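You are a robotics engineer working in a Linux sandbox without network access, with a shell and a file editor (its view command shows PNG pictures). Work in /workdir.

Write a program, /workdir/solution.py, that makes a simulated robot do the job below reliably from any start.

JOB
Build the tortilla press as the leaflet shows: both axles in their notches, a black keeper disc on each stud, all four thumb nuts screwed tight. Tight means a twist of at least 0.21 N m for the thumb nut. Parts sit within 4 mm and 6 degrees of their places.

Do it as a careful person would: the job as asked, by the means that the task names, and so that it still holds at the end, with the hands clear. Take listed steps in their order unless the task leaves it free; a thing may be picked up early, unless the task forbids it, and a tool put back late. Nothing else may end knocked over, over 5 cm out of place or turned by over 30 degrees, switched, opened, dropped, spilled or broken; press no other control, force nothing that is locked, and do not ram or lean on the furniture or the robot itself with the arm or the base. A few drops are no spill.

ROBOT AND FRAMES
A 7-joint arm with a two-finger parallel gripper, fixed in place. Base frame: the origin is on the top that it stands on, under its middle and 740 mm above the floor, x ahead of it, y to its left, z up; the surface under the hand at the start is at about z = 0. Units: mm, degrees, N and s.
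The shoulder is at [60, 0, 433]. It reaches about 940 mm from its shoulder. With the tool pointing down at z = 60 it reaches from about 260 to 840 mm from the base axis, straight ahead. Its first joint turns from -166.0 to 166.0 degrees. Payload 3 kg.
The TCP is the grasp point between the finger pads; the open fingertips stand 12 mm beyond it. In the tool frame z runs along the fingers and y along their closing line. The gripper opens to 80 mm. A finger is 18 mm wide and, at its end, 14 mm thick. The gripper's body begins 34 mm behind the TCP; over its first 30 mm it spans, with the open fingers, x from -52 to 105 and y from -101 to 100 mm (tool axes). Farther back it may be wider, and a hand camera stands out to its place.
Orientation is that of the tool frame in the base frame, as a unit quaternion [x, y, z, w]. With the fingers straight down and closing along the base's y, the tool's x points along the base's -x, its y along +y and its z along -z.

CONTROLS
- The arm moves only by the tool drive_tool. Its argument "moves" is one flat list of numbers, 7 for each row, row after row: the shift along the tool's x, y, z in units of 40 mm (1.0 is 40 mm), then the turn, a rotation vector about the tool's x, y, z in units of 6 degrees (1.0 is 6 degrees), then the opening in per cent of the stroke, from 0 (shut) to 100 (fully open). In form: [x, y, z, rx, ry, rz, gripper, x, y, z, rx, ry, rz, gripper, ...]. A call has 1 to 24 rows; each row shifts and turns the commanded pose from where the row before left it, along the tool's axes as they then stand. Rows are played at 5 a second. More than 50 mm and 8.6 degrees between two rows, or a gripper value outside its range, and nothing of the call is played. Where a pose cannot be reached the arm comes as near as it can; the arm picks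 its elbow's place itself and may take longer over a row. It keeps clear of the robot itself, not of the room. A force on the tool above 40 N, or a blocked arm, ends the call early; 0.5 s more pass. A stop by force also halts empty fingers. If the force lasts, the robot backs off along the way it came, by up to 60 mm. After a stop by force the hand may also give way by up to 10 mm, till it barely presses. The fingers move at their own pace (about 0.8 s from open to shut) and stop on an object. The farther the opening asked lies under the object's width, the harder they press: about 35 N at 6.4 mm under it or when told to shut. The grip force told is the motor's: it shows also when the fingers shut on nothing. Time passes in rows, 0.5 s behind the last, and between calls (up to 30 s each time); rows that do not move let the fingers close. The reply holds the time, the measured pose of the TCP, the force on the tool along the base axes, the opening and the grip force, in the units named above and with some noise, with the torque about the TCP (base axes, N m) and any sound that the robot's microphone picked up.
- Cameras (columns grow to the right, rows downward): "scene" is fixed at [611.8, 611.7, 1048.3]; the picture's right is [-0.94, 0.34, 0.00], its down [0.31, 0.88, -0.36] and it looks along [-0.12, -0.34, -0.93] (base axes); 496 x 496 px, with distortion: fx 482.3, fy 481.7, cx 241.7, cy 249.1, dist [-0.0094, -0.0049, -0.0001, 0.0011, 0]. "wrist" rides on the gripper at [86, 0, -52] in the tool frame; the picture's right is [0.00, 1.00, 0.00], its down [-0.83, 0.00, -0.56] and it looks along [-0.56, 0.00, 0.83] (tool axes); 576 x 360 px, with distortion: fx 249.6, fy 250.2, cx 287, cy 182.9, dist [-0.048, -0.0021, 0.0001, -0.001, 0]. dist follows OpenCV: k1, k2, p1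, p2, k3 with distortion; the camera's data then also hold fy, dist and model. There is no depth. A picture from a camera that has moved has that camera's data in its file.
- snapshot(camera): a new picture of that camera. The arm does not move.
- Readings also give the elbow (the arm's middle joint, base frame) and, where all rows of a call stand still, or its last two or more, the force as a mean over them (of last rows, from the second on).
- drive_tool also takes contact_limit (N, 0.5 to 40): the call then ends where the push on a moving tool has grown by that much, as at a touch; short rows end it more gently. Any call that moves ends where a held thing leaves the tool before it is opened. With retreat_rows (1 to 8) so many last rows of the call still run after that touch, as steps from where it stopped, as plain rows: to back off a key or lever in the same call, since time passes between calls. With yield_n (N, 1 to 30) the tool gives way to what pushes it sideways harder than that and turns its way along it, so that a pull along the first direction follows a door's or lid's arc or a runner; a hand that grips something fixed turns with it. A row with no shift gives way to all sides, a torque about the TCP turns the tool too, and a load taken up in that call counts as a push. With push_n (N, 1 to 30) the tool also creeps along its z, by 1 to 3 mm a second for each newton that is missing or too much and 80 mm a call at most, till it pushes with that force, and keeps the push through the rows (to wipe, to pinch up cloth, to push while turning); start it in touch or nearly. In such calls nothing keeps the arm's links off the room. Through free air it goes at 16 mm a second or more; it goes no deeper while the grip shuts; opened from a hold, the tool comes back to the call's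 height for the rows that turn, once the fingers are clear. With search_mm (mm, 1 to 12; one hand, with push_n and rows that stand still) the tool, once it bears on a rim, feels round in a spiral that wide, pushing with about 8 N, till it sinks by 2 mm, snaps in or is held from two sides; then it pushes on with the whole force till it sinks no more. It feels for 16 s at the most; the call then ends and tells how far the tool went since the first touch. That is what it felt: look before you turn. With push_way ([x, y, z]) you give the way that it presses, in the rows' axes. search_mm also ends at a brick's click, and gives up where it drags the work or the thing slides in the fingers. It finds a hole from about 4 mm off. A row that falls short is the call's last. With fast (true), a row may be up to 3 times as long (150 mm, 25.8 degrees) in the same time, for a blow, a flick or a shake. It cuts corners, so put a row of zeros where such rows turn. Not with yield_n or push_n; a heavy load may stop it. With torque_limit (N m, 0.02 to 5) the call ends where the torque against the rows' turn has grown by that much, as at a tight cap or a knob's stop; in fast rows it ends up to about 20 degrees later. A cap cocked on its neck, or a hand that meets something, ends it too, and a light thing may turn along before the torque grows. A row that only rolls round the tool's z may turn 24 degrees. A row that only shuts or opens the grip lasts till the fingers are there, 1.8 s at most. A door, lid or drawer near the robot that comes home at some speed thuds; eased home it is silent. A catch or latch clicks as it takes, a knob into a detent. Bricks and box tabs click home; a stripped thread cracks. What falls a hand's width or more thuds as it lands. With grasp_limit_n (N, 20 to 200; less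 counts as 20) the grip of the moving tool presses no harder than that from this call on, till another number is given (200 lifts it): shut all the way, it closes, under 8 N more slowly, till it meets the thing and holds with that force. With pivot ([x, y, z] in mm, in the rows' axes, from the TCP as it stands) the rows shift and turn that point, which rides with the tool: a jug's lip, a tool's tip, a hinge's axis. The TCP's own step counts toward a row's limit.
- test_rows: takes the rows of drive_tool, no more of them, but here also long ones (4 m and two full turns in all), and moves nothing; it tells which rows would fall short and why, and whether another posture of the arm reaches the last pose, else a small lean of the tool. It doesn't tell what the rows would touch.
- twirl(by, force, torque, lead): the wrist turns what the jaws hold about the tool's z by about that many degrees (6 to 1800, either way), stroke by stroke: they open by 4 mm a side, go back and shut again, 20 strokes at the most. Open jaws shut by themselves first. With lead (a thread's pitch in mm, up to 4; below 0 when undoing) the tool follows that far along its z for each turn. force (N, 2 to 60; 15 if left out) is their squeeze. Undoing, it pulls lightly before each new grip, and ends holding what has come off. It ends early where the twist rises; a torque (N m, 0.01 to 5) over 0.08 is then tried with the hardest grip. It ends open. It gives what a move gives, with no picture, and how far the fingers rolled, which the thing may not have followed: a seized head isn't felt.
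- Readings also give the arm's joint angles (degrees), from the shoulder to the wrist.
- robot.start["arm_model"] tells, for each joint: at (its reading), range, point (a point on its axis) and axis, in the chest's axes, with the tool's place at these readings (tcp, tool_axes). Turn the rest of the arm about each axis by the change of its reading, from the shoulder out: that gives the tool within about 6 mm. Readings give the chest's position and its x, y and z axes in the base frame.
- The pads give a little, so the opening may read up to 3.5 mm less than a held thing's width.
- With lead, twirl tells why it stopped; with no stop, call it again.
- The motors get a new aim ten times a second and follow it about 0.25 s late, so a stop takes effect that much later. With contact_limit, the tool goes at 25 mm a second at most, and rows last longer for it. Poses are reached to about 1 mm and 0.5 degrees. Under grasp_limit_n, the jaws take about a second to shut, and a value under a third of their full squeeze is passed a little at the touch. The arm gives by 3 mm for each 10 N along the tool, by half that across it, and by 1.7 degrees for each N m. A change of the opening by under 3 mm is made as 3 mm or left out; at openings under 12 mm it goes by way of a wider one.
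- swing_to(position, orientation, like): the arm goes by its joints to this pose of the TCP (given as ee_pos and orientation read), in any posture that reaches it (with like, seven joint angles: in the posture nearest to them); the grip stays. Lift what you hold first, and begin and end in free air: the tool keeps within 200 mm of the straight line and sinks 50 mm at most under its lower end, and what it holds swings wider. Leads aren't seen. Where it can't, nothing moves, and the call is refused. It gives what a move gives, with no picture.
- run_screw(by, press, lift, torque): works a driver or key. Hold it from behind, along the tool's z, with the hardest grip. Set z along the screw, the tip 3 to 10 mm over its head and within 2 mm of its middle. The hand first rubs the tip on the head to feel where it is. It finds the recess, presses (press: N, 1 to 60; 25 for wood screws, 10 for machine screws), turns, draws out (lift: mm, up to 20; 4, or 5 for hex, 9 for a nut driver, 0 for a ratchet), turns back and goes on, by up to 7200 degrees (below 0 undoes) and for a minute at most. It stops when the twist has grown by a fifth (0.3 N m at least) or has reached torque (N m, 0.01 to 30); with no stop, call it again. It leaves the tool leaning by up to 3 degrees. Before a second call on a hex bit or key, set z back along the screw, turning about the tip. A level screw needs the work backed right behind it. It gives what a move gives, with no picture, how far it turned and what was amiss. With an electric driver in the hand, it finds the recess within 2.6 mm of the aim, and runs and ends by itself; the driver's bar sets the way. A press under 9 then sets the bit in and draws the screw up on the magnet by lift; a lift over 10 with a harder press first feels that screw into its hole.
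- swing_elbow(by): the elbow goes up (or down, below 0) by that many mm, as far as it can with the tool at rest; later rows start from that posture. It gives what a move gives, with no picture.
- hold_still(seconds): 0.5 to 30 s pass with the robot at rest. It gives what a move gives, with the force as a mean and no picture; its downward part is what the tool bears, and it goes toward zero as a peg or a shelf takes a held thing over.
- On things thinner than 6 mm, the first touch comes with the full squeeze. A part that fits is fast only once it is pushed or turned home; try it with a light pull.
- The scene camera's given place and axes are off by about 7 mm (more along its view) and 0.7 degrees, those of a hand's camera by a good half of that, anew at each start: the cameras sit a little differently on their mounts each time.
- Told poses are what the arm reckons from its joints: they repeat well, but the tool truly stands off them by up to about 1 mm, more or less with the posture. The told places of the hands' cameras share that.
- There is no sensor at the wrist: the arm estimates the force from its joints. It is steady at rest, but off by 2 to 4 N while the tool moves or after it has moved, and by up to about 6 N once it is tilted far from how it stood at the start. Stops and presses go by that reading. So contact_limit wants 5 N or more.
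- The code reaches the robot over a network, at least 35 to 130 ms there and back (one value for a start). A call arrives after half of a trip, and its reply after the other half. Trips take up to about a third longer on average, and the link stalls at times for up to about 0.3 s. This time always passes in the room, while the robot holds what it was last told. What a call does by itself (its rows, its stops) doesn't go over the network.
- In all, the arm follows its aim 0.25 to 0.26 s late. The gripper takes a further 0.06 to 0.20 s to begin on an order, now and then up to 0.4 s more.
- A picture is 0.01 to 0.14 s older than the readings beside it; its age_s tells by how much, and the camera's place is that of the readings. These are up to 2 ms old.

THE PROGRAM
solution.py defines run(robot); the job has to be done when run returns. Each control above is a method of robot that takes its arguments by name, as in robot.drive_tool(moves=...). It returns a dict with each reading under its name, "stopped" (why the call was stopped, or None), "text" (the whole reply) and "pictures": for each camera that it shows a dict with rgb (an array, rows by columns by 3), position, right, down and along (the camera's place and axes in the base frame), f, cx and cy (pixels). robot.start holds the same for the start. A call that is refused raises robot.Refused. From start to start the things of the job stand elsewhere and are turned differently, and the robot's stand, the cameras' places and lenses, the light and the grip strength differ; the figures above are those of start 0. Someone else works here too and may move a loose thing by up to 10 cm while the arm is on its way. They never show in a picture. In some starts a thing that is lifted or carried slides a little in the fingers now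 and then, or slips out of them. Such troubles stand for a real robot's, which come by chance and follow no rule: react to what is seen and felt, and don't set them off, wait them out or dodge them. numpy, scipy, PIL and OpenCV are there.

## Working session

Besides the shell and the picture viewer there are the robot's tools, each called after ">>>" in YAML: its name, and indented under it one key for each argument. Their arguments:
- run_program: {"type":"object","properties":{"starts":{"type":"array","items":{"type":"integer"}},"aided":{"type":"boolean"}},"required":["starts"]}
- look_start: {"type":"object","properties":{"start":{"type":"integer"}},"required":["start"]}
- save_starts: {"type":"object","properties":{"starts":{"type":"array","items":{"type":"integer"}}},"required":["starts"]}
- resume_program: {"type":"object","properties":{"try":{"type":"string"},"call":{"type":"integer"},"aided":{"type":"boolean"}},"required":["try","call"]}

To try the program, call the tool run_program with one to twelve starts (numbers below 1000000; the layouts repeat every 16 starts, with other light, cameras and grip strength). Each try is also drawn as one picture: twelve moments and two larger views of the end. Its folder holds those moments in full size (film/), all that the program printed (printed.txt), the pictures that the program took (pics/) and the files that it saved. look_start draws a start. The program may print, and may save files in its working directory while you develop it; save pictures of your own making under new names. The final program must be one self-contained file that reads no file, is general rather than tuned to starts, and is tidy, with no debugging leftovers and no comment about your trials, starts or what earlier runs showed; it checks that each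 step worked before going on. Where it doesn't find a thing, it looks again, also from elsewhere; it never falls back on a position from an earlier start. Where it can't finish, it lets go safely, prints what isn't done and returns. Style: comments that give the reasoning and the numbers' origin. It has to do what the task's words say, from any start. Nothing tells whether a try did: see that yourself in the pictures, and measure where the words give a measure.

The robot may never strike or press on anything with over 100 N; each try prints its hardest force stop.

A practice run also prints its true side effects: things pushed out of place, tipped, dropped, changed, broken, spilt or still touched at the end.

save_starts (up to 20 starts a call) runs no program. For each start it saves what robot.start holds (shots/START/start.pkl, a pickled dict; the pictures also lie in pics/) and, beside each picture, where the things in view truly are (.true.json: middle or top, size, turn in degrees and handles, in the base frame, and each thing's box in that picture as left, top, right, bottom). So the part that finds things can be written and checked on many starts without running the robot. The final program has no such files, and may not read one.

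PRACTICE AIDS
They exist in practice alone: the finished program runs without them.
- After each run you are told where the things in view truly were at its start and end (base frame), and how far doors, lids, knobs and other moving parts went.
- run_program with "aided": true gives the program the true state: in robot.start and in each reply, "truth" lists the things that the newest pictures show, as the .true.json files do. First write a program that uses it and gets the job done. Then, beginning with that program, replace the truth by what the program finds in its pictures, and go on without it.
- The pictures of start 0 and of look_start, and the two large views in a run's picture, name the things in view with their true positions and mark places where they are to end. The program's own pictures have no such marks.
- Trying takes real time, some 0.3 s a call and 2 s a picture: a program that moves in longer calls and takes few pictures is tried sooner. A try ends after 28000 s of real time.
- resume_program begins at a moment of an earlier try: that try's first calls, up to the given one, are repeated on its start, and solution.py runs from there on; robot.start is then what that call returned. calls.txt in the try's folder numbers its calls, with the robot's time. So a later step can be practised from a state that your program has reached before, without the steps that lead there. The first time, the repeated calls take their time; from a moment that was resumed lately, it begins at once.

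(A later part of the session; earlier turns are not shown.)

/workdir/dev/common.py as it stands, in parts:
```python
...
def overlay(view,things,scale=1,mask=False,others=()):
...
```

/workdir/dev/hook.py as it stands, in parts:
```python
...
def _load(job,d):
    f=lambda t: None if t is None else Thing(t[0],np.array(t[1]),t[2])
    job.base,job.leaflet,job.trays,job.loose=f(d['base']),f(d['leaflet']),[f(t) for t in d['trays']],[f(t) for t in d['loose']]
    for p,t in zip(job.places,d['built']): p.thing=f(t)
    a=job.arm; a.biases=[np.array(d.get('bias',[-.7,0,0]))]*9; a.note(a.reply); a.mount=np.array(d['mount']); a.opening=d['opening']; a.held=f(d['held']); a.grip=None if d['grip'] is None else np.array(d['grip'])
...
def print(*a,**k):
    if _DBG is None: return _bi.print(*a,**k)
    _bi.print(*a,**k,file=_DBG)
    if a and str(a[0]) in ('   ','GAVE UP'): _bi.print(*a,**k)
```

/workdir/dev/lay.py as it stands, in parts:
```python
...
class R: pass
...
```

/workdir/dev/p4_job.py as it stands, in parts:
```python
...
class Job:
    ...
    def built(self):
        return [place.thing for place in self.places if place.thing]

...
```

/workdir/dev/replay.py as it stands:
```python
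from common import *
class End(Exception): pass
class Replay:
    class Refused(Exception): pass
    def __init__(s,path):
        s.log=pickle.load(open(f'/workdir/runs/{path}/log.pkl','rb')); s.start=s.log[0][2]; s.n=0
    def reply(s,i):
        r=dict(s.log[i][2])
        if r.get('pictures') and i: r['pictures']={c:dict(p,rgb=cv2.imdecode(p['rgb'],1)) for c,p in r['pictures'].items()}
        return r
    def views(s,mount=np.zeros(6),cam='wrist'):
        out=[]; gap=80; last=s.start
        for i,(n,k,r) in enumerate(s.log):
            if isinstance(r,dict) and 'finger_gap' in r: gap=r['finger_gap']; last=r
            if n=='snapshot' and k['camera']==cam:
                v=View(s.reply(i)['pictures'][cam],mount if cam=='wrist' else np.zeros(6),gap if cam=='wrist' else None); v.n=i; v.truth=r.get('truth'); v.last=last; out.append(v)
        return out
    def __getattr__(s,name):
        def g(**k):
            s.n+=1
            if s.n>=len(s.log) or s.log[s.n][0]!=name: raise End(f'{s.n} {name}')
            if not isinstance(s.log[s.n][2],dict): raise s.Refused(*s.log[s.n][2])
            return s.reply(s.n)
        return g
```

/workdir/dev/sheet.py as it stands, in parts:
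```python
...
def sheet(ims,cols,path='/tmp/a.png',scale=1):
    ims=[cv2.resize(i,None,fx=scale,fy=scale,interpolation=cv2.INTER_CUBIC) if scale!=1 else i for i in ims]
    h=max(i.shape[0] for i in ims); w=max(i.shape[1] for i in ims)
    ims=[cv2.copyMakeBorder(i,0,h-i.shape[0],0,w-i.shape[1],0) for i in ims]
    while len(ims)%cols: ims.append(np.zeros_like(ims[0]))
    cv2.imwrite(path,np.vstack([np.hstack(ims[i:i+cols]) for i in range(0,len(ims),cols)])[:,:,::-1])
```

```bash
cd /workdir/runs; cut -c1-330 019_start1/debug.txt
```

```text
  untangled [50.0, 12.0, -1.0, 111.0, 0.0, 57.0, 99.0]
  untangled [30.0, 12.0, 1.0, 110.0, 17.0, 61.0, -108.0]
hinge yoke
[33]   plan yoke cost 8.1 open 63 [0.0, 58.0, 22.0, 0.0, 0.0, 0.0] [0.0, 0.0, 0.0]
  take [838.9, 260.8, 4.0] 90.1 score 0.81 tilt 0.0
  gap 52.7 25.0 [-0.4, 0.1, -0.2, 0.0, -0.0, 0.0]
  grip [1.1, 0.3, -0.6, -0.5, 0.5, -1.2] 0.66 0.66 52.7
  grip [-0.8, -0.1, 0.3, 0.2, 0.3, 0.3] 0.72 0.71 52.7
  base [-0.1, 0.1, 0.1, -0.0, 0.0, 0.0] 0.79
  grip [-1.3, 0.1, 0.7, 0.2, -0.4, 0.6] 0.76 0.76 52.7
  grip [-0.1, 0.0, 0.0, 0.0, -0.0, 0.1] 0.75 0.76 52.7
[53]   lowered [-1.0, -0.3, 0.8, -0.0, -0.0, 0.1] h -0.8 [1.4, -0.1, 3.7]
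  placed [-1.0, -0.6, -0.6, -0.1, 0.2, 0.1] 0.84
top plate
[59]   plan plate cost 9.9 open 36 [8.0, 12.0, 36.0, -16.0, 16.0, 89.0] [0.0, -0.0, -0.0]
  take [785.5, 410.7, 3.9] 98.9 score 0.68 tilt 0.2
  gap 25.8 25.2 [0.6, -0.1, -0.4, -0.1, 0.1, -0.1]
  grip [0.1, 0.4, 0.0, 0.4, -0.3, -0.1] 0.82 0.82 25.8
  grip [0.1, -0.0, 0.0, 0.0, -0.1, -0.1] 0.84 0.84 25.8
  base [-0.3, 0.1, 0.1, 0.0, 0.0, 0.0] 0.71
  grip [-0.0, -0.0, 0.0, 0.0, 0.0, 0.0] 0.84 0.85 25.8
[80]   lowered [-0.6, 0.4, 0.3, 0.4, 0.3, -0.3] h -0.5 [-0.3, 2.8, 2.2]
  placed [0.8, 1.1, -0.6, 0.4, -0.7, 0.2] 0.87
lever post 1
[86]   plan post cost 3.3 open 42 [0.0, 2.0, 57.0, 0.0, 0.0, 90.0] [0.0, 0.0, 0.0]
  take [294.1, 280.7, 4.1] 45.5 score 0.84 tilt 0.0
  gap 32.0 25.2 [0.1, 0.3, -0.4, -0.0, 0.3, -0.2]
  grip [0.5, 0.2, -0.2, -0.0, -0.2, -0.3] 0.77 0.77 32.0
  grip [-0.0, 0.0, 0.1, 0.1, -0.2, 0.2] 0.60 0.58 32.0
  base [0.2, -0.3, -0.1, -0.0, -0.0, -0.1] 0.74
  grip [0.0, 0.1, -0.0, 0.2, 0.0, 0.1] 0.61 0.61 32.0
[105]   lowered [0.6, 0.6, 0.1, 0.5, -0.1, -0.0] h -0.1 [0.2, 0.0, 0.2]
  placed [-0.2, -0.2, -1.0, -0.2, -0.3, 0.1] 0.72
lever post 2
[111]   plan post cost 4.4 open 42 [0.0, 2.0, 57.0, 0.0, 0.0, -90.0] [0.0, 0.0, 0.0]
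  take [479.7, 239.9, 0.1] -98.4 score 0.78 tilt 0.0
  gap 32.0 24.9 [-0.0, -0.1, -0.1, -0.3, -0.3, 0.2]
  grip [0.0, 0.3, -0.4, 0.4, 0.2, -0.1] 0.69 0.69 32.0
  grip [1.1, -0.2, -0.4, -0.1, -1.2, 0.3] 0.70 0.70 32.0
  base [0.5, 0.2, 0.2, -0.0, 0.0, 0.0] 0.72
  grip [-0.1, -0.1, 0.1, -0.1, 0.2, -0.0] 0.71 0.71 32.0
[125]   lowered [0.5, -0.2, -4.3, -0.3, -0.1, 0.2] h 4.3 [-0.8, -0.7, 2.7]
  rocked [0.3, -0.0, -4.1, 0.0, 0.1, 0.1] [1.2, 0.9, 0.6]
  rocked [0.2, -0.0, -2.4, 0.0, -0.3, 0.4] [-1.0, 2.8, -0.6]
  rocked [-0.1, 0.1, -0.3, 0.0, 0.1, 0.4] [0.2, 0.3, 4.4]
  placed [0.1, -1.3, -0.7, -0.3, 0.0, 0.5] 0.77
press lever
[134]   plan lever cost 1.1 open 35 [30.0, 0.0, 14.0, 0.0, 0.0, 180.0] [0.0, 0.0, 0.0]
  take [119.5, 377.3, 4.0] -89.8 score 0.74 tilt 0.0
  gap 24.8 25.2 [-0.9, 0.2, -0.5, -0.1, -0.0, -0.1]
  grip [-0.7, 0.2, 1.8, -0.1, 1.0, 0.2] 0.60 0.62 24.8
  grip [0.0, 0.0, 0.3, 0.3, 0.0, -0.2] 0.64 0.64 24.8
  base [-0.4, -0.4, -0.2, 0.0, -0.0, 0.1] 0.67
  grip [-0.0, -0.1, -0.3, -0.1, 0.3, -0.1] 0.65 0.65 24.8
  grip [0.0, -0.0, -0.0, -0.0, -0.0, 0.0] 0.61 0.61 24.8
[151]   lowered [-0.4, 0.7, 2.3, 0.1, 0.0, 0.0] h -2.3 [0.0, 0.9, 1.8]
  placed [0.6, -0.3, 0.4, 0.2, -0.2, 0.3] 0.86
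keeper disc on short stud 1
[157]   plan disc cost 4.0 open 50 [0.0, 0.0, 13.0, 0.0, 0.0, 0.0] [0.0, 0.0, 0.0]
  take [22.6, 448.9, 0.0] 0.3 score 0.65 tilt 0.0
  gap 39.1 25.0 [-0.2, 1.2, 0.2, 0.1, 0.3, 0.2]
  grip [-1.1, 0.4, -0.0, -0.1, 0.8, 0.0] 0.51 0.57 39.1
  grip [-0.4, 0.0, 0.9, 0.2, -0.5, -0.0] 0.47 0.46 38.4
  base [-0.4, 1.0, -0.0, -0.0, 0.0, -0.1] 0.69
  grip [-0.0, 0.1, 0.3, 0.3, -0.8, -0.0] 0.47 0.48 38.4
[176]   lowered [-0.8, 0.2, 1.2, 0.4, -1.1, 0.3] h -1.2 [-2.5, 2.0, 4.2]
  placed [-0.7, -0.3, -0.4, 0.4, 1.5, -0.0] 0.75
keeper disc on short stud 2
[182]   plan disc cost 4.1 open 50 [0.0, 0.0, 13.0, 0.0, 0.0, 30.0] [0.0, 0.0, -0.0]
  take [262.1, 413.8, 4.0] 0.3 score 0.61 tilt 0.0
  gap 39.1 25.3 [-0.2, 0.7, 0.2, -0.1, 0.2, 0.0]
  grip [-1.7, 0.3, 0.9, 0.2, -0.7, 0.0] 0.52 0.52 39.1
  grip [0.1, 0.1, -0.3, -0.1, 0.5, -0.0] 0.49 0.48 39.1
  base [0.5, 0.4, 0.6, 0.0, 0.0, 0.1] 0.72
  grip [-0.1, -0.1, 0.1, -0.1, 0.0, 0.0] 0.47 0.48 39.1
[196]   lowered [-0.5, -0.1, -17.6, -0.3, -0.0, -0.0] h 17.6 [-0.3, 1.5, 0.9]
  rocked [-0.9, 0.1, -6.7, -0.4, -0.1, 0.0] [-0.1, 2.9, 1.0]
  rocked [-0.9, 0.1, 1.9, -0.2, -0.3, 0.2] [-1.6, 3.2, 2.8]
  placed [-0.5, -0.5, -0.5, -0.3, 1.5, -0.0] 0.60
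keeper disc on tall stud 1
[203]   plan disc cost 2.4 open 50 [0.0, 0.0, 13.0, 0.0, 0.0, 0.0] [0.0, 0.0, 0.0]
  take [249.0, 345.8, 4.0] 0.2 score 0.71 tilt 0.0
  gap 39.1 25.0 [-0.1, 0.3, -0.3, 0.2, 0.4, 0.3]
  grip [-0.8, 0.2, 0.1, -0.3, 0.2, -0.0] 0.50 0.56 39.1
  grip [0.1, 0.0, -0.2, -0.1, 0.4, -0.0] 0.57 0.55 39.1
  base [-0.1, -0.1, 0.1, -0.0, -0.0, -0.5] 0.49
  grip [0.1, -0.1, -0.1, -0.0, 0.1, 0.0] 0.57 0.54 39.1
[216]   lowered [-0.6, 0.0, 1.2, -0.1, 0.0, -0.3] h -1.2 [-1.1, -0.5, 5.3]
  placed [-0.4, 0.1, -0.7, 0.4, 1.2, -0.0] 0.64
keeper disc on tall stud 2
[222]   plan disc cost 7.4 open 50 [0.0, 0.0, 15.0, -9.0, -7.0, -105.0] [-0.0, -0.0, -0.0]
  take [441.3, 526.4, 0.0] 0.2 score 0.67 tilt 0.0
  gap 39.1 24.7 [0.8, -0.2, 0.2, 0.0, 0.2, -0.0]
  grip [-0.9, 0.4, 0.3, -0.1, 0.4, -0.0] 0.75 0.75 39.1
  grip [-0.2, -0.1, 0.2, 0.0, -0.3, 0.0] 0.68 0.68 39.1
  base [0.2, -0.4, -0.3, -0.0, -0.0, 0.4] 0.65
  grip [-0.1, 0.0, 0.1, -0.0, -0.1, 0.0] 0.56 0.57 39.1
[237]   lowered [-0.9, -0.1, 1.2, 0.1, -0.3, 0.0] h -1.0 [-1.6, 0.9, 5.8]
  placed [-0.6, 0.8, -0.5, 0.8, 0.0, -0.0] 0.68
thumb nut on short stud 1
[243]   plan nut cost 6.3 open 40 [0.0, 0.0, 18.0, 0.0, 0.0, 0.0] [0.0, 0.0, 0.0]
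  take [179.8, 380.7, 4.0] 0.3 score 0.81 tilt 0.0
  gap 29.2 24.8 [-0.1, -0.5, -0.1, -0.1, 0.1, -0.1]
  grip [-0.2, 0.2, -0.2, 0.1, 0.6, 0.0] 0.77 0.77 29.2
  grip [0.2, 0.0, -0.0, 0.1, -0.3, -0.0] 0.72 0.72 29.2
  base [-0.6, 0.5, 0.0, -0.0, -0.0, 0.1] 0.80
  grip [-0.2, -0.0, 0.1, -0.1, 0.1, 0.0] 0.72 0.72 29.2
[257]   lowered [-0.5, -0.2, -6.7, -0.2, 0.4, -0.0] h 6.7 [0.5, 1.0, -0.8]
  base [0.6, -0.5, -0.0, 0.0, 0.0, 0.0] 0.61
  twirled h 4.2 None rce: 0.0
joint angles: [49.1, 59.9, -13.9, 78.4, 17.1, 44.1, 112.3]
elbow: [280.1, 224.0, 522.0]
chest position: [-0.0, -0.0, 433.2]
chest axes: [[1.0, 0.0, 0.0], [0.0, 1.0, 0.0], [0.0, 0.0, 1.0]]
fingers rolled: 1020.0
strokes: 7
  twirled h 1.1 None orce: 0.1
joint angles: [47.3, 60.1, -11.8, 77.8, 15.1, 44.3, 103.6]
elbow: [285.1, 220.0, 520.1]
chest position: [-0.0, -0.0, 433.2]
chest axes: [[1.0, 0.0, 0.0], [0.0, 1.0, 0.0], [0.0, 0.0, 1.0]]
fingers rolled: 890.0
strokes: 6
  twirled h -0.1 None r_force: 0.2
joint angles: [39.9, 59.1, -2.3, 78.9, 3.6, 42.2, 55.5]
elbow: [303.1, 198.0, 525.1]
chest position: [-0.0, -0.0, 433.2]
chest axes: [[1.0, 0.0, 0.0], [0.0, 1.0, 0.0], [0.0, 0.0, 1.0]]
fingers rolled: 466.0
strokes: 9
  twirled h -0.5 the twist at the wrist rose to the torque asked for , -19.3]
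elbow: [328.1, 163.8, 519.9]
chest position: [-0.0, -0.0, 433.2]
chest axes: [[1.0, 0.0, 0.0], [0.0, 1.0, 0.0], [0.0, 0.0, 1.0]]
fingers rolled: 95.0
strokes: 4
stopped: the twist at the wrist rose to the torque asked for
  placed [0.3, -1.0, -2.0, 0.2, 0.3, 0.0] 0.91
thumb nut on short stud 2
[272]   plan nut cost 6.2 open 40 [0.0, 0.0, 18.0, -0.0, -0.0, -120.0] [0.0, 0.0, 0.0]
  take [513.5, 542.1, -0.0] 0.4 score 0.80 tilt 0.0
  gap 28.6 25.1 [-0.3, 0.6, 0.5, -0.2, 0.1, 0.4]
  grip [0.4, 0.2, -0.9, 0.1, 1.0, 0.0] 0.75 0.75 28.6
  grip [-0.5, 0.1, 2.5, -0.1, -0.1, 0.0] 0.14 0.79 28.6
  base [-0.3, 0.7, -0.0, -0.0, -0.0, -0.3] 0.73
  grip [-0.2, 0.0, 0.1, 0.1, -0.1, -0.0] 0.78 0.77 28.6
[288]   lowered [-0.2, 0.3, -7.3, -0.0, -0.3, 0.1] h 7.3 [-0.2, 0.9, 1.2]
  base [0.2, -0.0, -0.0, -0.0, -0.0, -0.1] 0.10
  twirled h 5.6 None ce: 0.1
joint angles: [46.8, 49.6, -18.3, 100.6, 25.2, 34.1, 115.3]
elbow: [278.1, 194.9, 578.1]
chest position: [-0.0, -0.0, 433.2]
chest axes: [[1.0, 0.0, 0.0], [0.0, 1.0, 0.0], [0.0, 0.0, 1.0]]
fingers rolled: 1030.0
strokes: 7
  twirled h 2.5 None rce: 0.1
joint angles: [46.6, 49.9, -18.0, 100.7, 26.0, 33.4, 115.3]
elbow: [279.1, 194.9, 577.1]
chest position: [-0.0, -0.0, 433.2]
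chest axes: [[1.0, 0.0, 0.0], [0.0, 1.0, 0.0], [0.0, 0.0, 1.0]]
fingers rolled: 900.0
strokes: 6
  twirled h 2.0 the twist at the wrist rose to the torque asked for , 85.0]
elbow: [292.0, 175.1, 582.2]
chest position: [-0.0, -0.0, 433.2]
chest axes: [[1.0, 0.0, 0.0], [0.0, 1.0, 0.0], [0.0, 0.0, 1.0]]
fingers rolled: 501.0
strokes: 5
stopped: the twist at the wrist rose to the torque asked for
  placed [-0.0, -0.4, -1.0, -0.5, -0.0, -0.0] 0.89
thumb nut on tall stud 1
[307]   plan nut cost 8.4 open 40 [0.0, 0.0, 18.0, -0.0, -0.0, -120.0] [0.0, 0.0, 0.0]
  take [594.4, 523.5, 0.0] 0.5 score 0.78 tilt 0.0
  gap 29.2 25.0 [0.3, 0.0, 0.3, -0.1, 0.1, 0.1]
  grip [0.8, 0.2, -1.0, -0.2, 1.2, -0.0] 0.75 0.74 29.2
  grip [-0.8, 0.1, 0.5, 0.1, -0.7, 0.0] 0.76 0.76 29.2
  base [-0.3, -0.4, -0.2, 0.0, 0.0, -0.3] 0.70
  grip [-0.2, 0.0, 0.1, 0.0, -0.2, -0.0] 0.75 0.74 29.2
[324]   lowered [0.2, 0.5, -7.3, -0.0, -0.1, -0.2] h 7.3 [0.1, 0.4, 3.1]
  base [0.2, -0.3, -0.1, 0.0, 0.0, 0.2] 0.67
  twirled h 3.7 None ce: 0.1
joint angles: [75.8, 36.3, -23.2, 122.4, 30.4, 26.8, 119.6]
elbow: [152.0, 233.2, 643.0]
chest position: [-0.0, -0.0, 433.2]
chest axes: [[1.0, 0.0, 0.0], [0.0, 1.0, 0.0], [0.0, 0.0, 1.0]]
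fingers rolled: 1040.0
strokes: 7
  twirled h 0.5 None rce: 0.2
joint angles: [76.2, 37.0, -23.6, 122.0, 32.1, 27.1, 118.6]
elbow: [151.9, 235.9, 639.9]
chest position: [-0.0, -0.0, 433.2]
chest axes: [[1.0, 0.0, 0.0], [0.0, 1.0, 0.0], [0.0, 0.0, 1.0]]
fingers rolled: 900.0
strokes: 6
  twirled h -1.2 None rce: 0.0
joint angles: [18.2, 39.0, 28.7, 121.4, -38.6, 28.8, -86.3]
elbow: [290.1, 117.0, 632.9]
chest position: [-0.0, -0.0, 433.2]
chest axes: [[1.0, 0.0, 0.0], [0.0, 1.0, 0.0], [0.0, 0.0, 1.0]]
fingers rolled: 503.0
strokes: 7
  twirled h 0.4 None rce: 0.1
joint angles: [72.3, 35.8, -19.6, 122.7, 27.4, 25.6, 118.5]
elbow: [162.0, 228.1, 644.0]
chest position: [-0.0, -0.0, 433.2]
chest axes: [[1.0, 0.0, 0.0], [0.0, 1.0, 0.0], [0.0, 0.0, 1.0]]
fingers rolled: 790.0
strokes: 8
  twirled h -0.4 the twist at the wrist rose to the torque asked for , -9.0]
elbow: [246.1, 160.1, 649.1]
chest position: [-0.0, -0.0, 433.2]
chest axes: [[1.0, 0.0, 0.0], [0.0, 1.0, 0.0], [0.0, 0.0, 1.0]]
fingers rolled: 202.0
strokes: 4
stopped: the twist at the wrist rose to the torque asked for
  placed [1.8, -1.7, -0.6, 0.6, -0.2, 0.0] 0.28
thumb nut on tall stud 2
[344]   plan nut cost 11.0 open 40 [0.0, 0.0, 18.0, 0.0, 0.0, 90.0] [0.0, 0.0, 0.0]
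  take [287.2, 551.7, 0.1] 0.5 score 0.87 tilt 0.0
  gap 28.6 25.0 [0.6, -0.4, -0.2, 0.2, 0.3, -0.2]
  grip [0.4, 0.2, -0.7, 0.2, 0.7, -0.0] 0.71 0.71 28.6
  grip [-0.3, 0.0, 0.2, 0.3, 0.0, -0.0] 0.77 0.77 28.6
  base [0.5, 0.2, -0.2, -0.0, 0.0, -0.0] 0.31
  grip [-0.2, 0.0, 0.1, 0.0, -0.4, -0.0] 0.76 0.76 28.6
[361]   lowered [-0.4, 0.2, -11.6, 0.1, -0.2, -0.4] h 11.6 [-0.7, 1.1, 1.3]
  felt stopped in row 1: it sank and bears again, or is held from two sides; the commanded pose is now the measured one [0.3, 4.2, -7.1, -0.0, -0.5, 0.1]
  base [-0.2, 0.8, -0.2, 0.0, 0.0, -0.2] 0.51
  twirled h 3.1 None ce: 0.1
joint angles: [67.9, 29.0, -19.7, 135.8, 28.8, 19.8, 119.9]
elbow: [169.0, 194.2, 672.0]
chest position: [-0.0, -0.0, 433.2]
chest axes: [[1.0, 0.0, 0.0], [0.0, 1.0, 0.0], [0.0, 0.0, 1.0]]
fingers rolled: 1040.0
strokes: 7
  twirled h 0.8 None rce: 0.1
joint angles: [66.7, 29.2, -18.8, 135.4, 29.2, 19.9, 119.9]
elbow: [171.9, 193.8, 671.1]
chest position: [-0.0, -0.0, 433.2]
chest axes: [[1.0, 0.0, 0.0], [0.0, 1.0, 0.0], [0.0, 0.0, 1.0]]
fingers rolled: 900.0
strokes: 6
  twirled h -0.6 the twist at the wrist rose to the torque asked for 3, 9.6]
elbow: [235.1, 131.0, 674.9]
chest position: [-0.0, -0.0, 433.2]
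chest axes: [[1.0, 0.0, 0.0], [0.0, 1.0, 0.0], [0.0, 0.0, 1.0]]
fingers rolled: 752.0
strokes: 8
stopped: the twist at the wrist rose to the torque asked for
  placed [0.8, -0.5, -0.4, -0.4, 0.6, 0.0] 0.14
  base [0.0, -0.0, -0.0, -0.0, -0.0, -0.0] 0.00
  tighten 28.9 0.17 0.28 0.1 turned 36 None
  base [0.0, -0.0, -0.0, -0.0, -0.0, -0.0] 0.00
  tighten 28.6 0.08 0.22 0.24 turned 8 stopped in row 5: the torque grew by the amount asked; the commanded pose is now the measured one
  base [0.2, -0.2, 0.1, -0.0, -0.0, 0.7] 0.37
  tighten 28.6 0.11 -0.04 0.05 turned 36 None
  base [0.5, 1.1, -0.3, -0.0, 0.0, -0.1] 0.62
  tighten 28.6 -0.07 -0.02 0.08 turned 3 stopped in row 3: the torque grew by the amount asked; the commanded pose is now the measured one
```

```bash
cd /workdir/runs; for r in 019_start2 019_start5; do echo == $r; grep -v "^joint\|^elbow\|^chest\|^strokes\|^stopped\|^ *grip\|^  take" $r/debug.txt | sed 's/ the twist at the wrist rose to the torque asked for.*/ STOP/; s/\(twirled h [-0-9.]* None\).*/\1/; s/\.0\([],]\)/\1/g; s/, /,/g; s/fingers rolled://' | tr '\n' '|' | sed 's/|\([a-z]\)/\n\1/g; s/  */ /g' | cut -c1-1500; done
```

```text
== 019_start2
 untangled [45,-37,-0,162,-0,55,-104]| searched [861,269,-0] {'nut': 1}| searched [220,275,0] {}
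hinge yoke|[35] plan yoke cost 7.9 open 63 [0,58,22,0,0,180] [0,0,0]| gap 52.8 25.2 [-0.5,-0.8,0.3,0,-0.1,0.2]| base [-0.1,-0.2,-0,0,0,0.1] 0.89|[61] lowered [-1,0,-44.2,-0.6,-0.4,-0.6] h 44.2 [2.2,0.7,-0.8]| rocked [-1.4,-0.8,-23.6,-0.6,0,-0.6] [0.6,0.1,0.9]| rocked [-0.7,-0.1,1.3,-0.5,-0.1,-0.3] [-2.7,-0.2,2.9]| placed [0.5,1,-0.3,0.2,0.1,-1] 0.83
top plate|[68] plan plate cost 20.7 open 48 [8,24,46,-8,-8,-90] [25,-0,0]| gap 29.7 24.5 [0.2,-0,-0.1,-0.6,0.1,0.2]| base [0.4,0.3,0.1,0,-0,-0.4] 0.71|[95] lowered [-2.8,-0.4,-19.1,-0.1,-0.2,-0.3] h 19.0 [1,-0.5,-2.6]| felt stopped in row 1: it sank and bears again,or is held from two sides; the commanded pose is now the measured one [-0.2,-0.7,-5,-0.3,-1.6,1.1]| rocked [-0.6,-0.8,-4.5,-0.1,-1.4,1.3] [2.8,1.1,-0.1]| rocked [-1.5,-0.8,-4.1,-0.4,-1.4,1.5] [1,1,3.1]| rocked [-1.3,-0.7,-4,-0.1,-1.6,1.4] [1,1.2,4.8]| base [0,-0.1,-0.3,-0,-0,0.3] 0.77|[122] lowered [-2.3,-1.3,1.7,-0.4,7.2,1.1] h -0.9 [1.5,-1.6,-3.9]| placed [-0.1,-1,-0.8,0.3,-0.7,0.6] 0.86
lever post 1|[127] plan post cost 3.3 open 42 [0,2,57,0,0,90] [0,0,0]| untangled [3,2,20,125,15,53,-80]| gap 31.9 25.2 [0.2,0.6,-0.1,-0.1,0.2,0]| base [0.1,0.4,-0.3,-0,-0,-0.2] 0.73|[145] lowered [0.6,0.1,-4,-0,-0.3,0] h 4.0 [1.2,1,0.7]| rocked [0.5,0.1,-4,-0.1,-0.2,0.2] [2.2,1.7,5.3]| rocked [0.2,-0.6,-0.1,-0,-0.4,0.2] [0.4,2.2,1.8]| placed [1,-0.8,0.4,-0.2,-0.1,-0.7] 0.79
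lever post 2|[153] plan post cost 4.1 open 42 [0,2,57,0,0,-90] [0,0,0]| gap 31.9 25.0 [-0.2,-0.9,-0.4,-0,0,0.1]| base [-0.1,-0.1,0,0,0,-0.1] 0.77|[166] lowered [-0,-0.5,0.3,-0,0.2,-0.3] h -0.3 [-1.2,0.5,-0.6]| placed [-0.7,0.3,-0.7,0.4,0.2,0.2] 0.79
press lever|[172] plan lever cost 7.0 open 35 [-50,0,14,0,0,0] [0,0,0]| gap 24.8 25.4 [0.7,0.2,0.2,0,0.2,-0.2]| base [-0.6,0.1,0.2,-0,0,0] 0.64|[194] lowered [-0.5,-0.1,1.8,-0.2,-0.2,-0] h -1.8 [2.5,-0.2,0.1]| placed [0.4,-0.2,-1.1,0.1,-0.2,0.1] 0.78
keeper disc on short stud 1|[200] plan disc cost 4.1 open 50 [0,0,13,0,0,30] [0,0,-0]| gap 39.1 25.2 [-0.4,-0.3,-0.3,-0.2,0.2,0.3]| base [0.3,-0.1,0.1,-0,0,0.1] 0.81|[220] lowered [-0.8,0.7,-13.5,0.3,-0.2,0] h 13.4 [1.3,5.9,-2.1]| rocked [-1.4,-0.2,1.8,0.6,-0.2,-0.2] [-2.2,2.6,4.9]| placed [-0.5,-1,-0.5,-0.3,1.3,-0] 0.74
keeper disc on short stud 2|[226] plan disc cost 4.2 open 50 [0,0,13,0,0,60] [0,0,0]| gap 39.1 24.7 [-0.2,0.2,0.2,-0,-0,0]| base [-0.2,1.2,0.3,-0,0,-0.2] 0.73|[245] lowered [-0.1,-0.6,-19.4,-0,-0.6,-0.1] h 19.4 [1.7,2.4,0.9]| felt stopped in row 1: it sank and bears again,or is held from two sides; the commanded pose is now the measured one [-2.8,-0.9,1.6,-0.4,-0.5,-0.1]| placed [0.9,0,0.3,-1.8,0.1,0] 0.63
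keeper disc on tall stud 1|[251] plan disc cost 2.8 open 50 [0,0,13,0,0,0] [0,0,0]| gap 39.0 25.1 [0.3,0.6,-0.5,-0.2,0.2,-0.4]| base [-0.2,-0.5,0.6,-0,-0,0.4] 0.42|[269] lowered [-1.2,0.3,-5.6,0.1,0.2,-0.1] h 5.6 [3.4,4.4,-2.2]| rocked [-1.5,-0.7,1.6,0.1,-0.3,-0.3] [-0.1,3.4,3.7]| placed [0.1,-0.7,-1,0,1.4,-0] 0.81
keeper disc on tall stud 2|[275] plan disc cost 2.6 open 50 [0,0,13,0,0,0] [0,0,0]| gap 39.1 24.9 [-0,0.3,0.1,-0.1,0,-0.1]| base [0.2,-0.3,-0.6,0,0,-0] 0.65|[293] lowered [-0.5,0,-18.7,0.2,0,-0.1] h 18.8 [1.5,1.3,0.9]| felt stopped in row 1: it sank and bears again,or is held from two sides; the commanded pose is now the measured one [-0.6,-0.3,0.4,0.2,0,-0.1]| placed [-0.4,-0.4,-0,-0.8,1.5,-0] 0.69
thumb nut on short stud 1|[299] plan nut cost 6.2 open 40 [0,0,18,-0,-0,-150] [0,0,-0]| gap 29.2 24.7 [-0.1,0.1,-0.4,0.2,-0.3,-0.3]| base [0.4,-0.1,0,-0,-0,-0.1] 0.83|[320] lowered [-0.3,-0.1,-11.2,-0,0.3,-0] h 11.2 [2,1.3,-1]| felt stopped in row 1: it sank and bears again,or is held from two sides; the commanded pose is now the measured one [0.2,-0.3,-7.9,-0.1,-0.2,-0.5]| base [0.1,1,-0.6,0,-0,0.7] 0.68| twirled h 5.4 None| 1030.0| twirled h 4.2 None| 900.0| twirled h 3.3 STOP| 250.0| placed [-1.2,1.3,-0.5,1,-1,-0] 0.91
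thumb nut on short stud 2|[337] plan nut cost 6.2 open 40 [0,0,18,0,0,-60] [0,0,-0]| gap 28.9 24.7 [0.7,0.2,0.3,-0.2,-0.1,0.4]| base [0,-0.3,0.1,0,-0,-0] 0.69|[355] lowered [-0.4,0.1,-7.1,-0.1,-0.3,0.2] h 7.2 [1.4,0.7,-3.4]| base [-0.1,0.4,0,-0,0,-0.3] 0.54| twirled h 3.8 None| 1030.0| twirled h 0.2 None| 900.0| twirled h -1.1 STOP| 261.0| placed [-0.1,-0.4,-0.7,0.7,0.3,0] 0.91
thumb nut on tall stud 1|[373] plan nut cost 6.3 open 40 [0,0,18,0,0,90] [0,0,0]| gap 29.2 25.0 [-0.3,-0.1,-0.3,-0,-0,0.1]| base [-0.9,-0.7,0.1,0,-0,-0.4] 0.64|[389] lowered [-0.9,0,-7.4,0.1,-0.1,-0.1] h 7.4 [1.3,-0.1,-0.8]| base [0.4,-0.1,0.1,-0,-0,-0.2] 0.77| twirled h 5.5 None| 1040.0| twirled h 2.9 None| 900.0| twirled h 1.3 STOP| 235.0| placed [0.1,0,-1.1,-0.7,0.2,0] 0.89
thumb nut on tall stud 2|[403] plan nut cost 10.6 open 40 [0,0,18,-0,-0,-90] [0,0,0]| gap 28.8 25.2 [-0.5,-0.2,0.7,0,-0,0]| base [-0.6,1.1,0.1,0,-0,-0.3] 0.73|[419] lowered [-0.2,-0.2,-7.4,-0.5,0.1,0] h 7.4 [1.5,1.9,-1.6]| base [0.4,-0.6,-0.3,0,0,0.4] 0.79| twirled h 3.9 None| 1050.0| twirled h 0.4 None| 900.0| twirled h -0.1 STOP| 310.0| placed [0.8,0,-0.2,0.3,-0.3,-0] 0.88| base [0,-0,0,-0,0,0.1] 0.42| tighten 29.4 0.02 0.17 0.23 turned 5 stopped in row 3: the torque grew by the amount asked; the commanded pose is now the measured one| base [0.3,0.7,-0,-0,-0,-0.2] 0.62| tighten 28.6 0.23 0.21 0.15 turned 7 stopped in row 3: the torque grew by the amount asked; the commanded pose is now the measured one| base [0.4,-0.6,-0.4,0,0,0.1] 0.75| tighten 28.6 -0.09 -0.08 0.1 turned 2 stopped in row 3: the torque grew by the amount asked; the commanded pose is now the measured one| base [0.1,-0.1,0.1,-0,0,0.1] 0.82| tighten 28.6 0.05 -0.09 -0.02 turned 14 stopped in row 7: the torque grew by the amount asked; the commanded pose is now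 the measured one|
== 019_start5
 untangled [45,-36,-0,161,0,55,-105]
hinge yoke|[31] plan yoke cost 7.9 open 63 [0,58,22,0,0,180] [0,0,0]| gap 52.7 43.5 [-0.3,-0.8,0.7,0.3,0.2,0.1]| base [0.1,0,0.3,-0,0,0] 0.85|[44] lowered [0,-0.6,0.2,-0,-0.4,0.2] h -0.2 [-0.6,-0.4,1.1]| placed [-0.1,0.9,-0.4,0.1,-0.5,-0.1] 0.88
top plate|[50] plan plate cost 17.8 open 48 [8,0,47,16,16,-89] [25,0,-0]| from near by,the plate calls for another grasp|[53] plan plate cost 20.6 open 48 [8,-24,46,8,8,-90] [25,0,-0]| gap 28.8 44.4 [-0.5,-0.2,-1.6,-0.5,0.2,0.2]| base [-0.1,0.1,-0.2,-0,-0,0] 0.73|[84] lowered [8.7,-0.6,-19.8,-1.4,-0.3,-0.7] h 21.6 [0.1,-1.7,-3.5]| felt stopped in row 1: it sank and bears again,or is held from two sides; the commanded pose is now the measured one [6.5,-0.4,-12,-4.3,0.1,-1.6]| base [-0.1,0.1,-0.1,-0,0,-0] 0.74|[112] lowered [6.1,-4.7,-22.7,-1.5,-0.3,-0.5] h 23.6 [0.7,0.8,2.1]| felt stopped in row 1: it sank and bears again,or is held from two sides; the commanded pose is now the measured one [5.3,-1.9,-15.1,-6.6,2.8,-3.1]| the plate is held so that it can't be put in place|[116] grip [-0.7,0,-0.2,-0,0.1,-0.1] 0.37 0.29 25.6| lowered [6.6,-1.7,-11.5,0.2,-0.6,-0] h 13.3 [-2.5,0,0.4]| plan plate cost 2.6 open 36 [8,0,35,8,8,-90] [0,-0,0]| the plate is not where it was|[125] [126] plan plate cost 2.6 open 36 [8,0,35,8,8,-90] [0,-0,0]| gap 25.8 43.6 [-0.5,0.1,0,0,0.2,0.1]| base [-0,-0.2,-0,-0,0,0] 0.84|[140] lowered [1.6,-0.1,0.6,-0.3,-0.1,-0.2] h -0.3 [0.7,-1.7,-3.1]| placed [0.4,1,-0.7,-0.2,-0.8,0.3] 0.92
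lever post 1|[145] plan post cost 3.2 open 42 [0,2,57,0,0,90] [0,0,0]| gap 31.7 43.7 [-0.2,-0.3,-0.7,-0.3,0.1,-0.1]| base [-0,-0.1,-0.4,-0,-0,-0.1] 0.80|[161] lowered [0.4,0.5,-4.3,-0.1,-0.2,0.1] h 4.3 [0.6,-0.7,-0.6]| rocked [0.4,0.4,-0.1,0.2,-0.4,-0.1] [2.7,-0.3,5.2]| placed [-0.1,-0.9,0.8,-0.5,-0.1,-0.2] 0.77
lever post 2|[168] plan post cost 6.6 open 42 [0,2,57,-8,-8,-90] [0,0,0]| gap 31.7 43.8 [1,-0.4,-0,-0,0,-0.4]| base [0.1,0.2,0.2,0,-0,0] 0.76|[181] lowered [-1.1,-0.7,-4.3,0,0,0] h 4.4 [-0.5,-1.1,1]| rocked [-1.1,-0.7,-4.2,0,-0.2,0] [0.2,-0.6,0.6]| rocked [-0.1,-0.3,-0.5,-0,-0.1,0.2] [-1.4,-2.1,1.4]| placed [-0.8,-0.8,-0.6,0.1,0.6,-0.8] 0.79
press lever|[189] plan lever cost 6.8 open 35 [-50,0,14,0,0,0] [0,0,0]| gap 24.8 43.8 [0.1,-0.2,0.4,0.4,-0.2,0.1]| base [-0.1,-0,0.2,-0,-0,-0] 0.73|[220] lowered [-0,0.1,1.7,-0.1,0.1,0.1] h -1.7 [-1.3,-0.5,2.9]| placed [0.4,-0.4,-1.2,0.2,-0.2,-0.3] 0.91
keeper disc on short stud 1|[226] plan disc cost 4.1 open 50 [0,0,13,0,0,30] [0,0,-0]| gap 38.9 43.6 [-0.6,-0.1,0,-0.1,-0.1,0.1]| base [-0.4,0.1,0.1,-0,0,0.1] 0.59|[240] lowered [-0.3,0,0.6,0,0.2,0] h -0.6 [-0.1,0.3,0.8]| placed [-0.9,-0.9,0.4,0,1.9,0] 0.71
keeper disc on short stud 2|[245] plan disc cost 4.2 open 50 [0,0,13,0,0,60] [0,0,0]| gap 39.1 43.6 [-1,-0.1,0.1,0.3,-0.1,0.1]| base [0.2,0.5,0.1,0,-0,0.2] 0.63|[261] lowered [-0.5,-0.1,-18.6,0,-0.1,-0] h 18.6 [-0.5,-0.5,-0.7]| felt stopped in row 1: it sank and bears again,or is held from two sides; the commanded pose is now the measured one [0.3,0.9,1,0,-0.1,-0]| placed [-1.2,-1.1,0.3,-1.3,0.8,-0] 0.66
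keeper disc on tall stud 1|[267] plan disc cost 3.2 open 50 [0,0,13,0,0,-60] [0,0,-0]| gap 38.2 44.2 [0.5,0,-0.3,-0.5,0,0.1]| base [0.3,-0.6,0.1,-0,0,-0.2] 0.51|[284] lowered [-0.5,0.2,-17.5,-0.1,-0.4,0.1] h 17.5 [1.7,1.6,1.2]| rocked [-1.4,-0.3,1.5,-0,-0.3,0.1] [1.8,2.4,1.7]| placed [-0.9,0.9,-0.3,1.8,-0.2,-0] 0.81
keeper disc on tall stud 2|[290] plan disc cost 7.6 open 50 [0,0,15,5,9,-60] [-0,0,-0]| gap 38.2 43.8 [0.1,-0.2,-0.3,-0.3,-0,-0]| base [-0,0.7,-0.2,0,-0,-0.2] 0.73|[310] lowered [-1.8,0.8,1.9,0.2,-0.4,0.1] h -2.2 [1.1,0.5,2.6]| placed [0.7,-0,-1.9,0.4,0.3,0] 0.64
thumb nut on short stud 1|[316] plan nut cost 6.2 open 40 [0,0,18,-0,-0,-150] [0,0,-0]| gap 29.2 43.4 [0,-0,0.6,-0.1,0.2,0.2]| base [-0.4,0.1,0,-0,-0,0.2] 0.81|[330] lowered [-0.1,-0,-7.6,0,0.4,-0] h 7.6 [-1.5,-1.7,0.5]| base [0.4,-0.3,-0.1,0,-0,0] 0.70| twirled h 4.0 None
stops so far: 3,the hardest at 43 N| 1030.0| twirled h 2.0 None
stops so far: 3,the hardest at 43 N| 890.0| twirled h 0.2 STOP
stops so far: 3,the hardest at 43 N| 320.0| placed [-0.7,-0.1,-1,0.4,-0.6,0] 0.91
thumb nut on short stud 2|[345] plan nut cost 6.3 open 40 [0,0,18,0,0,0] [0,0,0]| gap 28.3 44.5 [0.4,-0.3,0.4,-0,-0,0.4]| base [0.1,-0.1,0.1,0,0,0.1] 0.70|[364] lowered [-0.2,0.1,-7.2,0.1,-0.2,-0.1] h 7.2 [0.8,-1.4,-0.1]| base [0.3,-0,-0,-0,-0,-0.1] 0.10| twirled h 3.7 None
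stops so far: 3,the hardest at 43 N| 1030.0| twirled h 0.4 None
stops so far: 3,the hardest at 43 N| 900.0| twirled h -0.3 STOP
stops so far: 3,the hardest at 43 N| 235.0| placed [-0.3,-0.1,-1,0.1,0.2,0] 0.91
thumb nut on tall stud 1|[379] plan nut cost 6.2 open 40 [0,0,18,0,0,60] [0,0,0]| gap 0.0 33.7 [0.4,-0.1,0.2,0.4,-0,0.2]| the fingers did not get round the nut|[387] plan nut cost 6.2 open 40 [0,0,18,-0,-0,-120] [0,0,0]| the nut is not where it was|[390] [391] plan nut cost 6.2 open 40 [0,0,18,-0,-0,-120] [0,0,0]| untangled [52,6,-1,118,0,56,-189]| gap 29.2 44.5 [-0.1,0.8,0.3,-0.2,0.1,0.1]| base [-0.3,-0,-0.2,0,0,-0.3] 0.62|[417] lowered [0,0.1,-7.7,0.1,-0,0.1] h 7.7 [1.1,-1.8,-0.8]| base [0.6,-0.1,0.3,0,-0,-0.1] 0.74| twirled h 4.3 None
stops so far: 3,the hardest at 43 N| 1040.0| twirled h 1.6 None
stops so far: 3,the hardest at 43 N| 900.0| twirled h 1.3 STOP
stops so far: 3,the hardest at 43 N| 256.0| placed [-0.1,-0.2,-1.8,0.3,-0.6,0] 0.91
thumb nut on tall stud 2|[431] plan nut cost 6.5 open 40 [0,0,18,-0,-0,-135] [0,0,0]| gap 28.3 44.1 [0.8,-0.2,0,-0,0.1,0.1]| base [0.1,0.2,-0,0,0,0.2] 0.85|[449] lowered [-0.4,-0.3,-6.9,0.1,-0,0.4] h 6.9 [-0.4,-1.8,-0.9]| base [0.6,1.2,0.3,-0,-0,-0] 0.78| twirled h 3.4 None
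stops so far: 3,the hardest at 43 N| 1050.0| twirled h 0.1 None
stops so far: 3,the hardest at 43 N| 900.0| twirled h -1.1 STOP
stops so far: 3,the hardest at 43 N| 277.0| placed [-0.4,-0.1,-1.2,0.1,-0.7,0] 0.83| base [0,0,0,0,0,-0] 0.00| tighten 28.3 0.15 -0.33 0.19 turned 0 stopped in row 2: the torque grew by the amount asked; the commanded pose is now the measured one| base [0.1,-0,-0,-0,-0,-0] 0.10| tighten 28.3 -0.15 -0.3 -0.45 turned 2 stopped in row 3: the torque grew by the amount asked; the commanded pose is now the measured one| base [0.3,-1.4,0,0,-0,0.1] 0.80| tighten 29.2 -0.19 -0.37 -0.3 turned 1 stopped in row 2: the torque grew by the amount asked; the commanded pose is now the measured one| base [-0.3,1.6,-0,0,0,-0.2] 0.74| tighten 29.0 -0.01 -0.22 -0.3 turned 1 stopped in row 2: the torque grew by the amount asked; the commanded pose is now the measured one|
```

```bash
cd /workdir/dev; cat > dbg.py <<'E'
from lay import *
from replay import Replay
class Run:
    def __init__(s,name):
        s.name=name; s.R=Replay(name); s.states,am,cp=pickle.load(open(f'/workdir/runs/{name}/states.pkl','rb'))
        s.mount=np.array(s.states[max(s.states)]['mount']); s.V={v.n:v for v in s.R.views(s.mount)}
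        s.start=dict(s.R.start,arm_model=am); s.start['chest position']=cp
    def job(s,n,after=False):
        k=min([m for m in s.states if m>=n] or [max(s.states)]) if after else max(m for m in s.states if m<=n)
        r=R(); r.start=s.start; job=Job(r); _load(job,s.states[k]); return job
    def calls(s,a,b):
        for i in range(a,b):
            n,k,r=s.R.log[i]
            if n=='snapshot': print(i,'look'); continue
            print(i,n,len(k.get('moves',[]))//7,{x:y for x,y in k.items() if x not in('moves','push_way','like','orientation','position')},r['ee_pos'],r['finger_gap'],r['force'],(r['stopped'] or '')[:70])
E
cat > s23.py <<'E'
from dbg import *
U=Run('019_start1'); print([n for n in U.V if n>280])
ims=[]
for n in [n for n in U.V if 288<n<296 or 352<n<361 or n>372][:10]:
    job=U.job(n); v=U.V[n]; im=overlay(v,[job.base],others=job.built()); cv2.putText(im,str(n),(5,20),0,.7,(0,255,0),2); ims.append(im)
sheet(ims,3)
E
python s23.py
```

```text
[281, 285, 288, 294, 307, 310, 312, 316, 320, 324, 330, 344, 346, 348, 352, 355, 361, 368, 378, 381, 392, 409, 423]Traceback (most recent call last):
  File "/workdir/dev/s23.py", line 5, in <module>
    job=U.job(n); v=U.V[n]; im=overlay(v,[job.base],others=job.built()); cv2.putText(im,str(n),(5,20),0,.7,(0,255,0),2); ims.append(im)
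  File "/workdir/dev/dbg.py", line 10, in job
    r=R(); r.start=s.start; job=Job(r); _load(job,s.states[k]); return job
                                        ^^^^^
NameError: name '_load' is not defined. Did you mean: 'float'?
```

View /tmp/a.png

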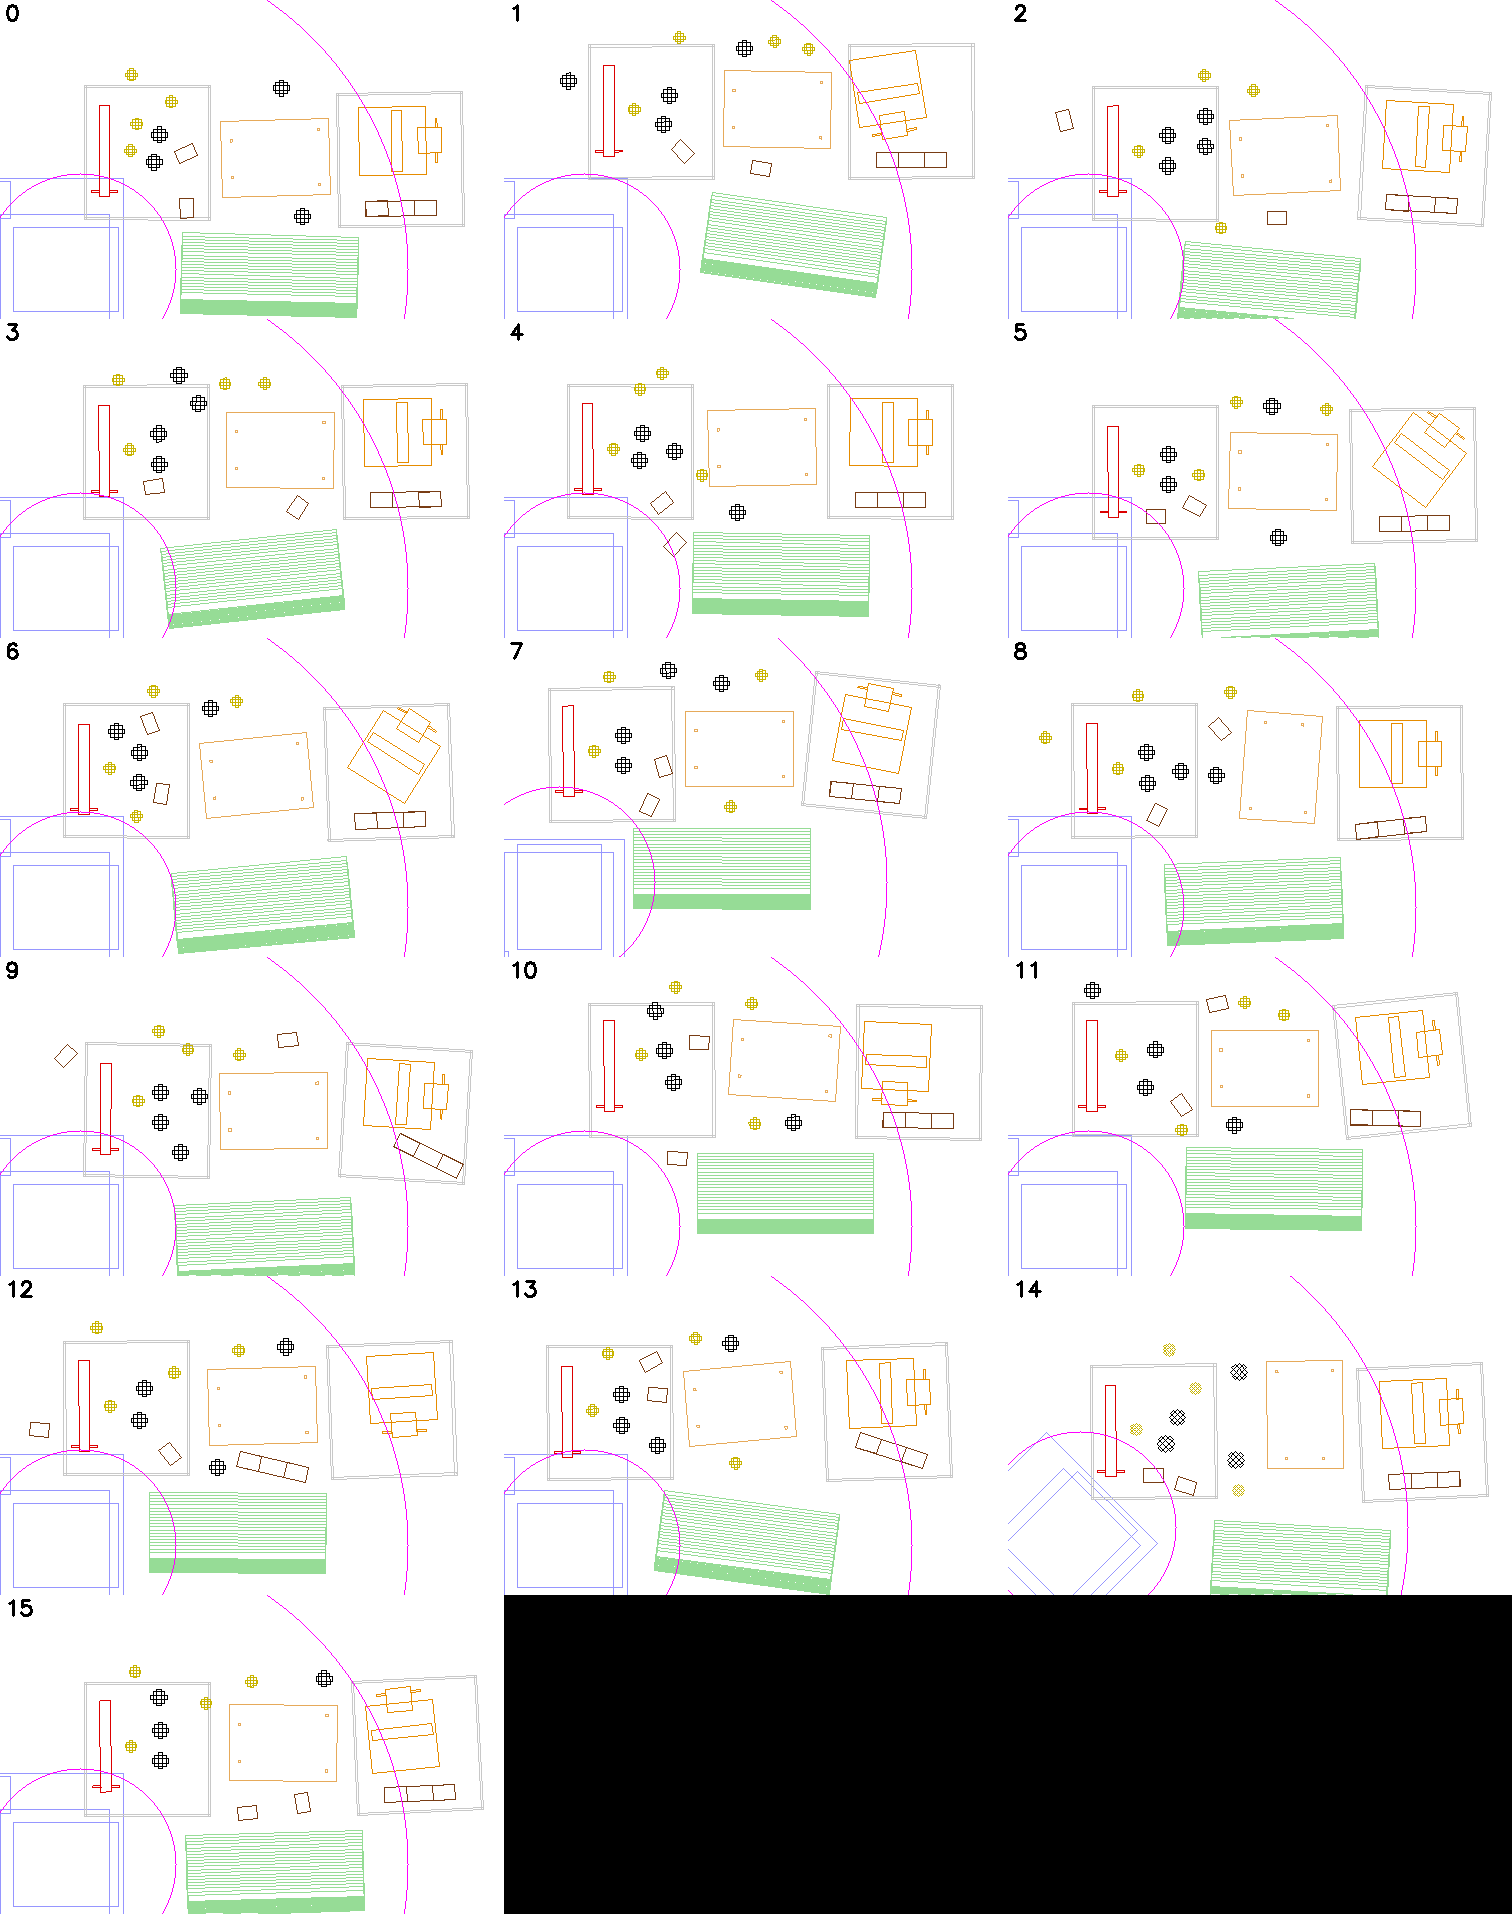

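```bash
cd /workdir/dev; sed -i 's/^from replay import Replay/from replay import Replay\nfrom lay import _load/' dbg.py; sed -i 's/\[:10\]/[:9]/' s23.py; python s23.py && python - <<'E'
import cv2
im=cv2.imread('/tmp/a.png'); cv2.imwrite('/tmp/a.png',cv2.resize(im,None,fx=.8,fy=.8,interpolation=cv2.INTER_AREA))
E
```

```text
[281, 285, 288, 294, 307, 310, 312, 316, 320, 324, 330, 344, 346, 348, 352, 355, 361, 368, 378, 381, 392, 409, 423]
```

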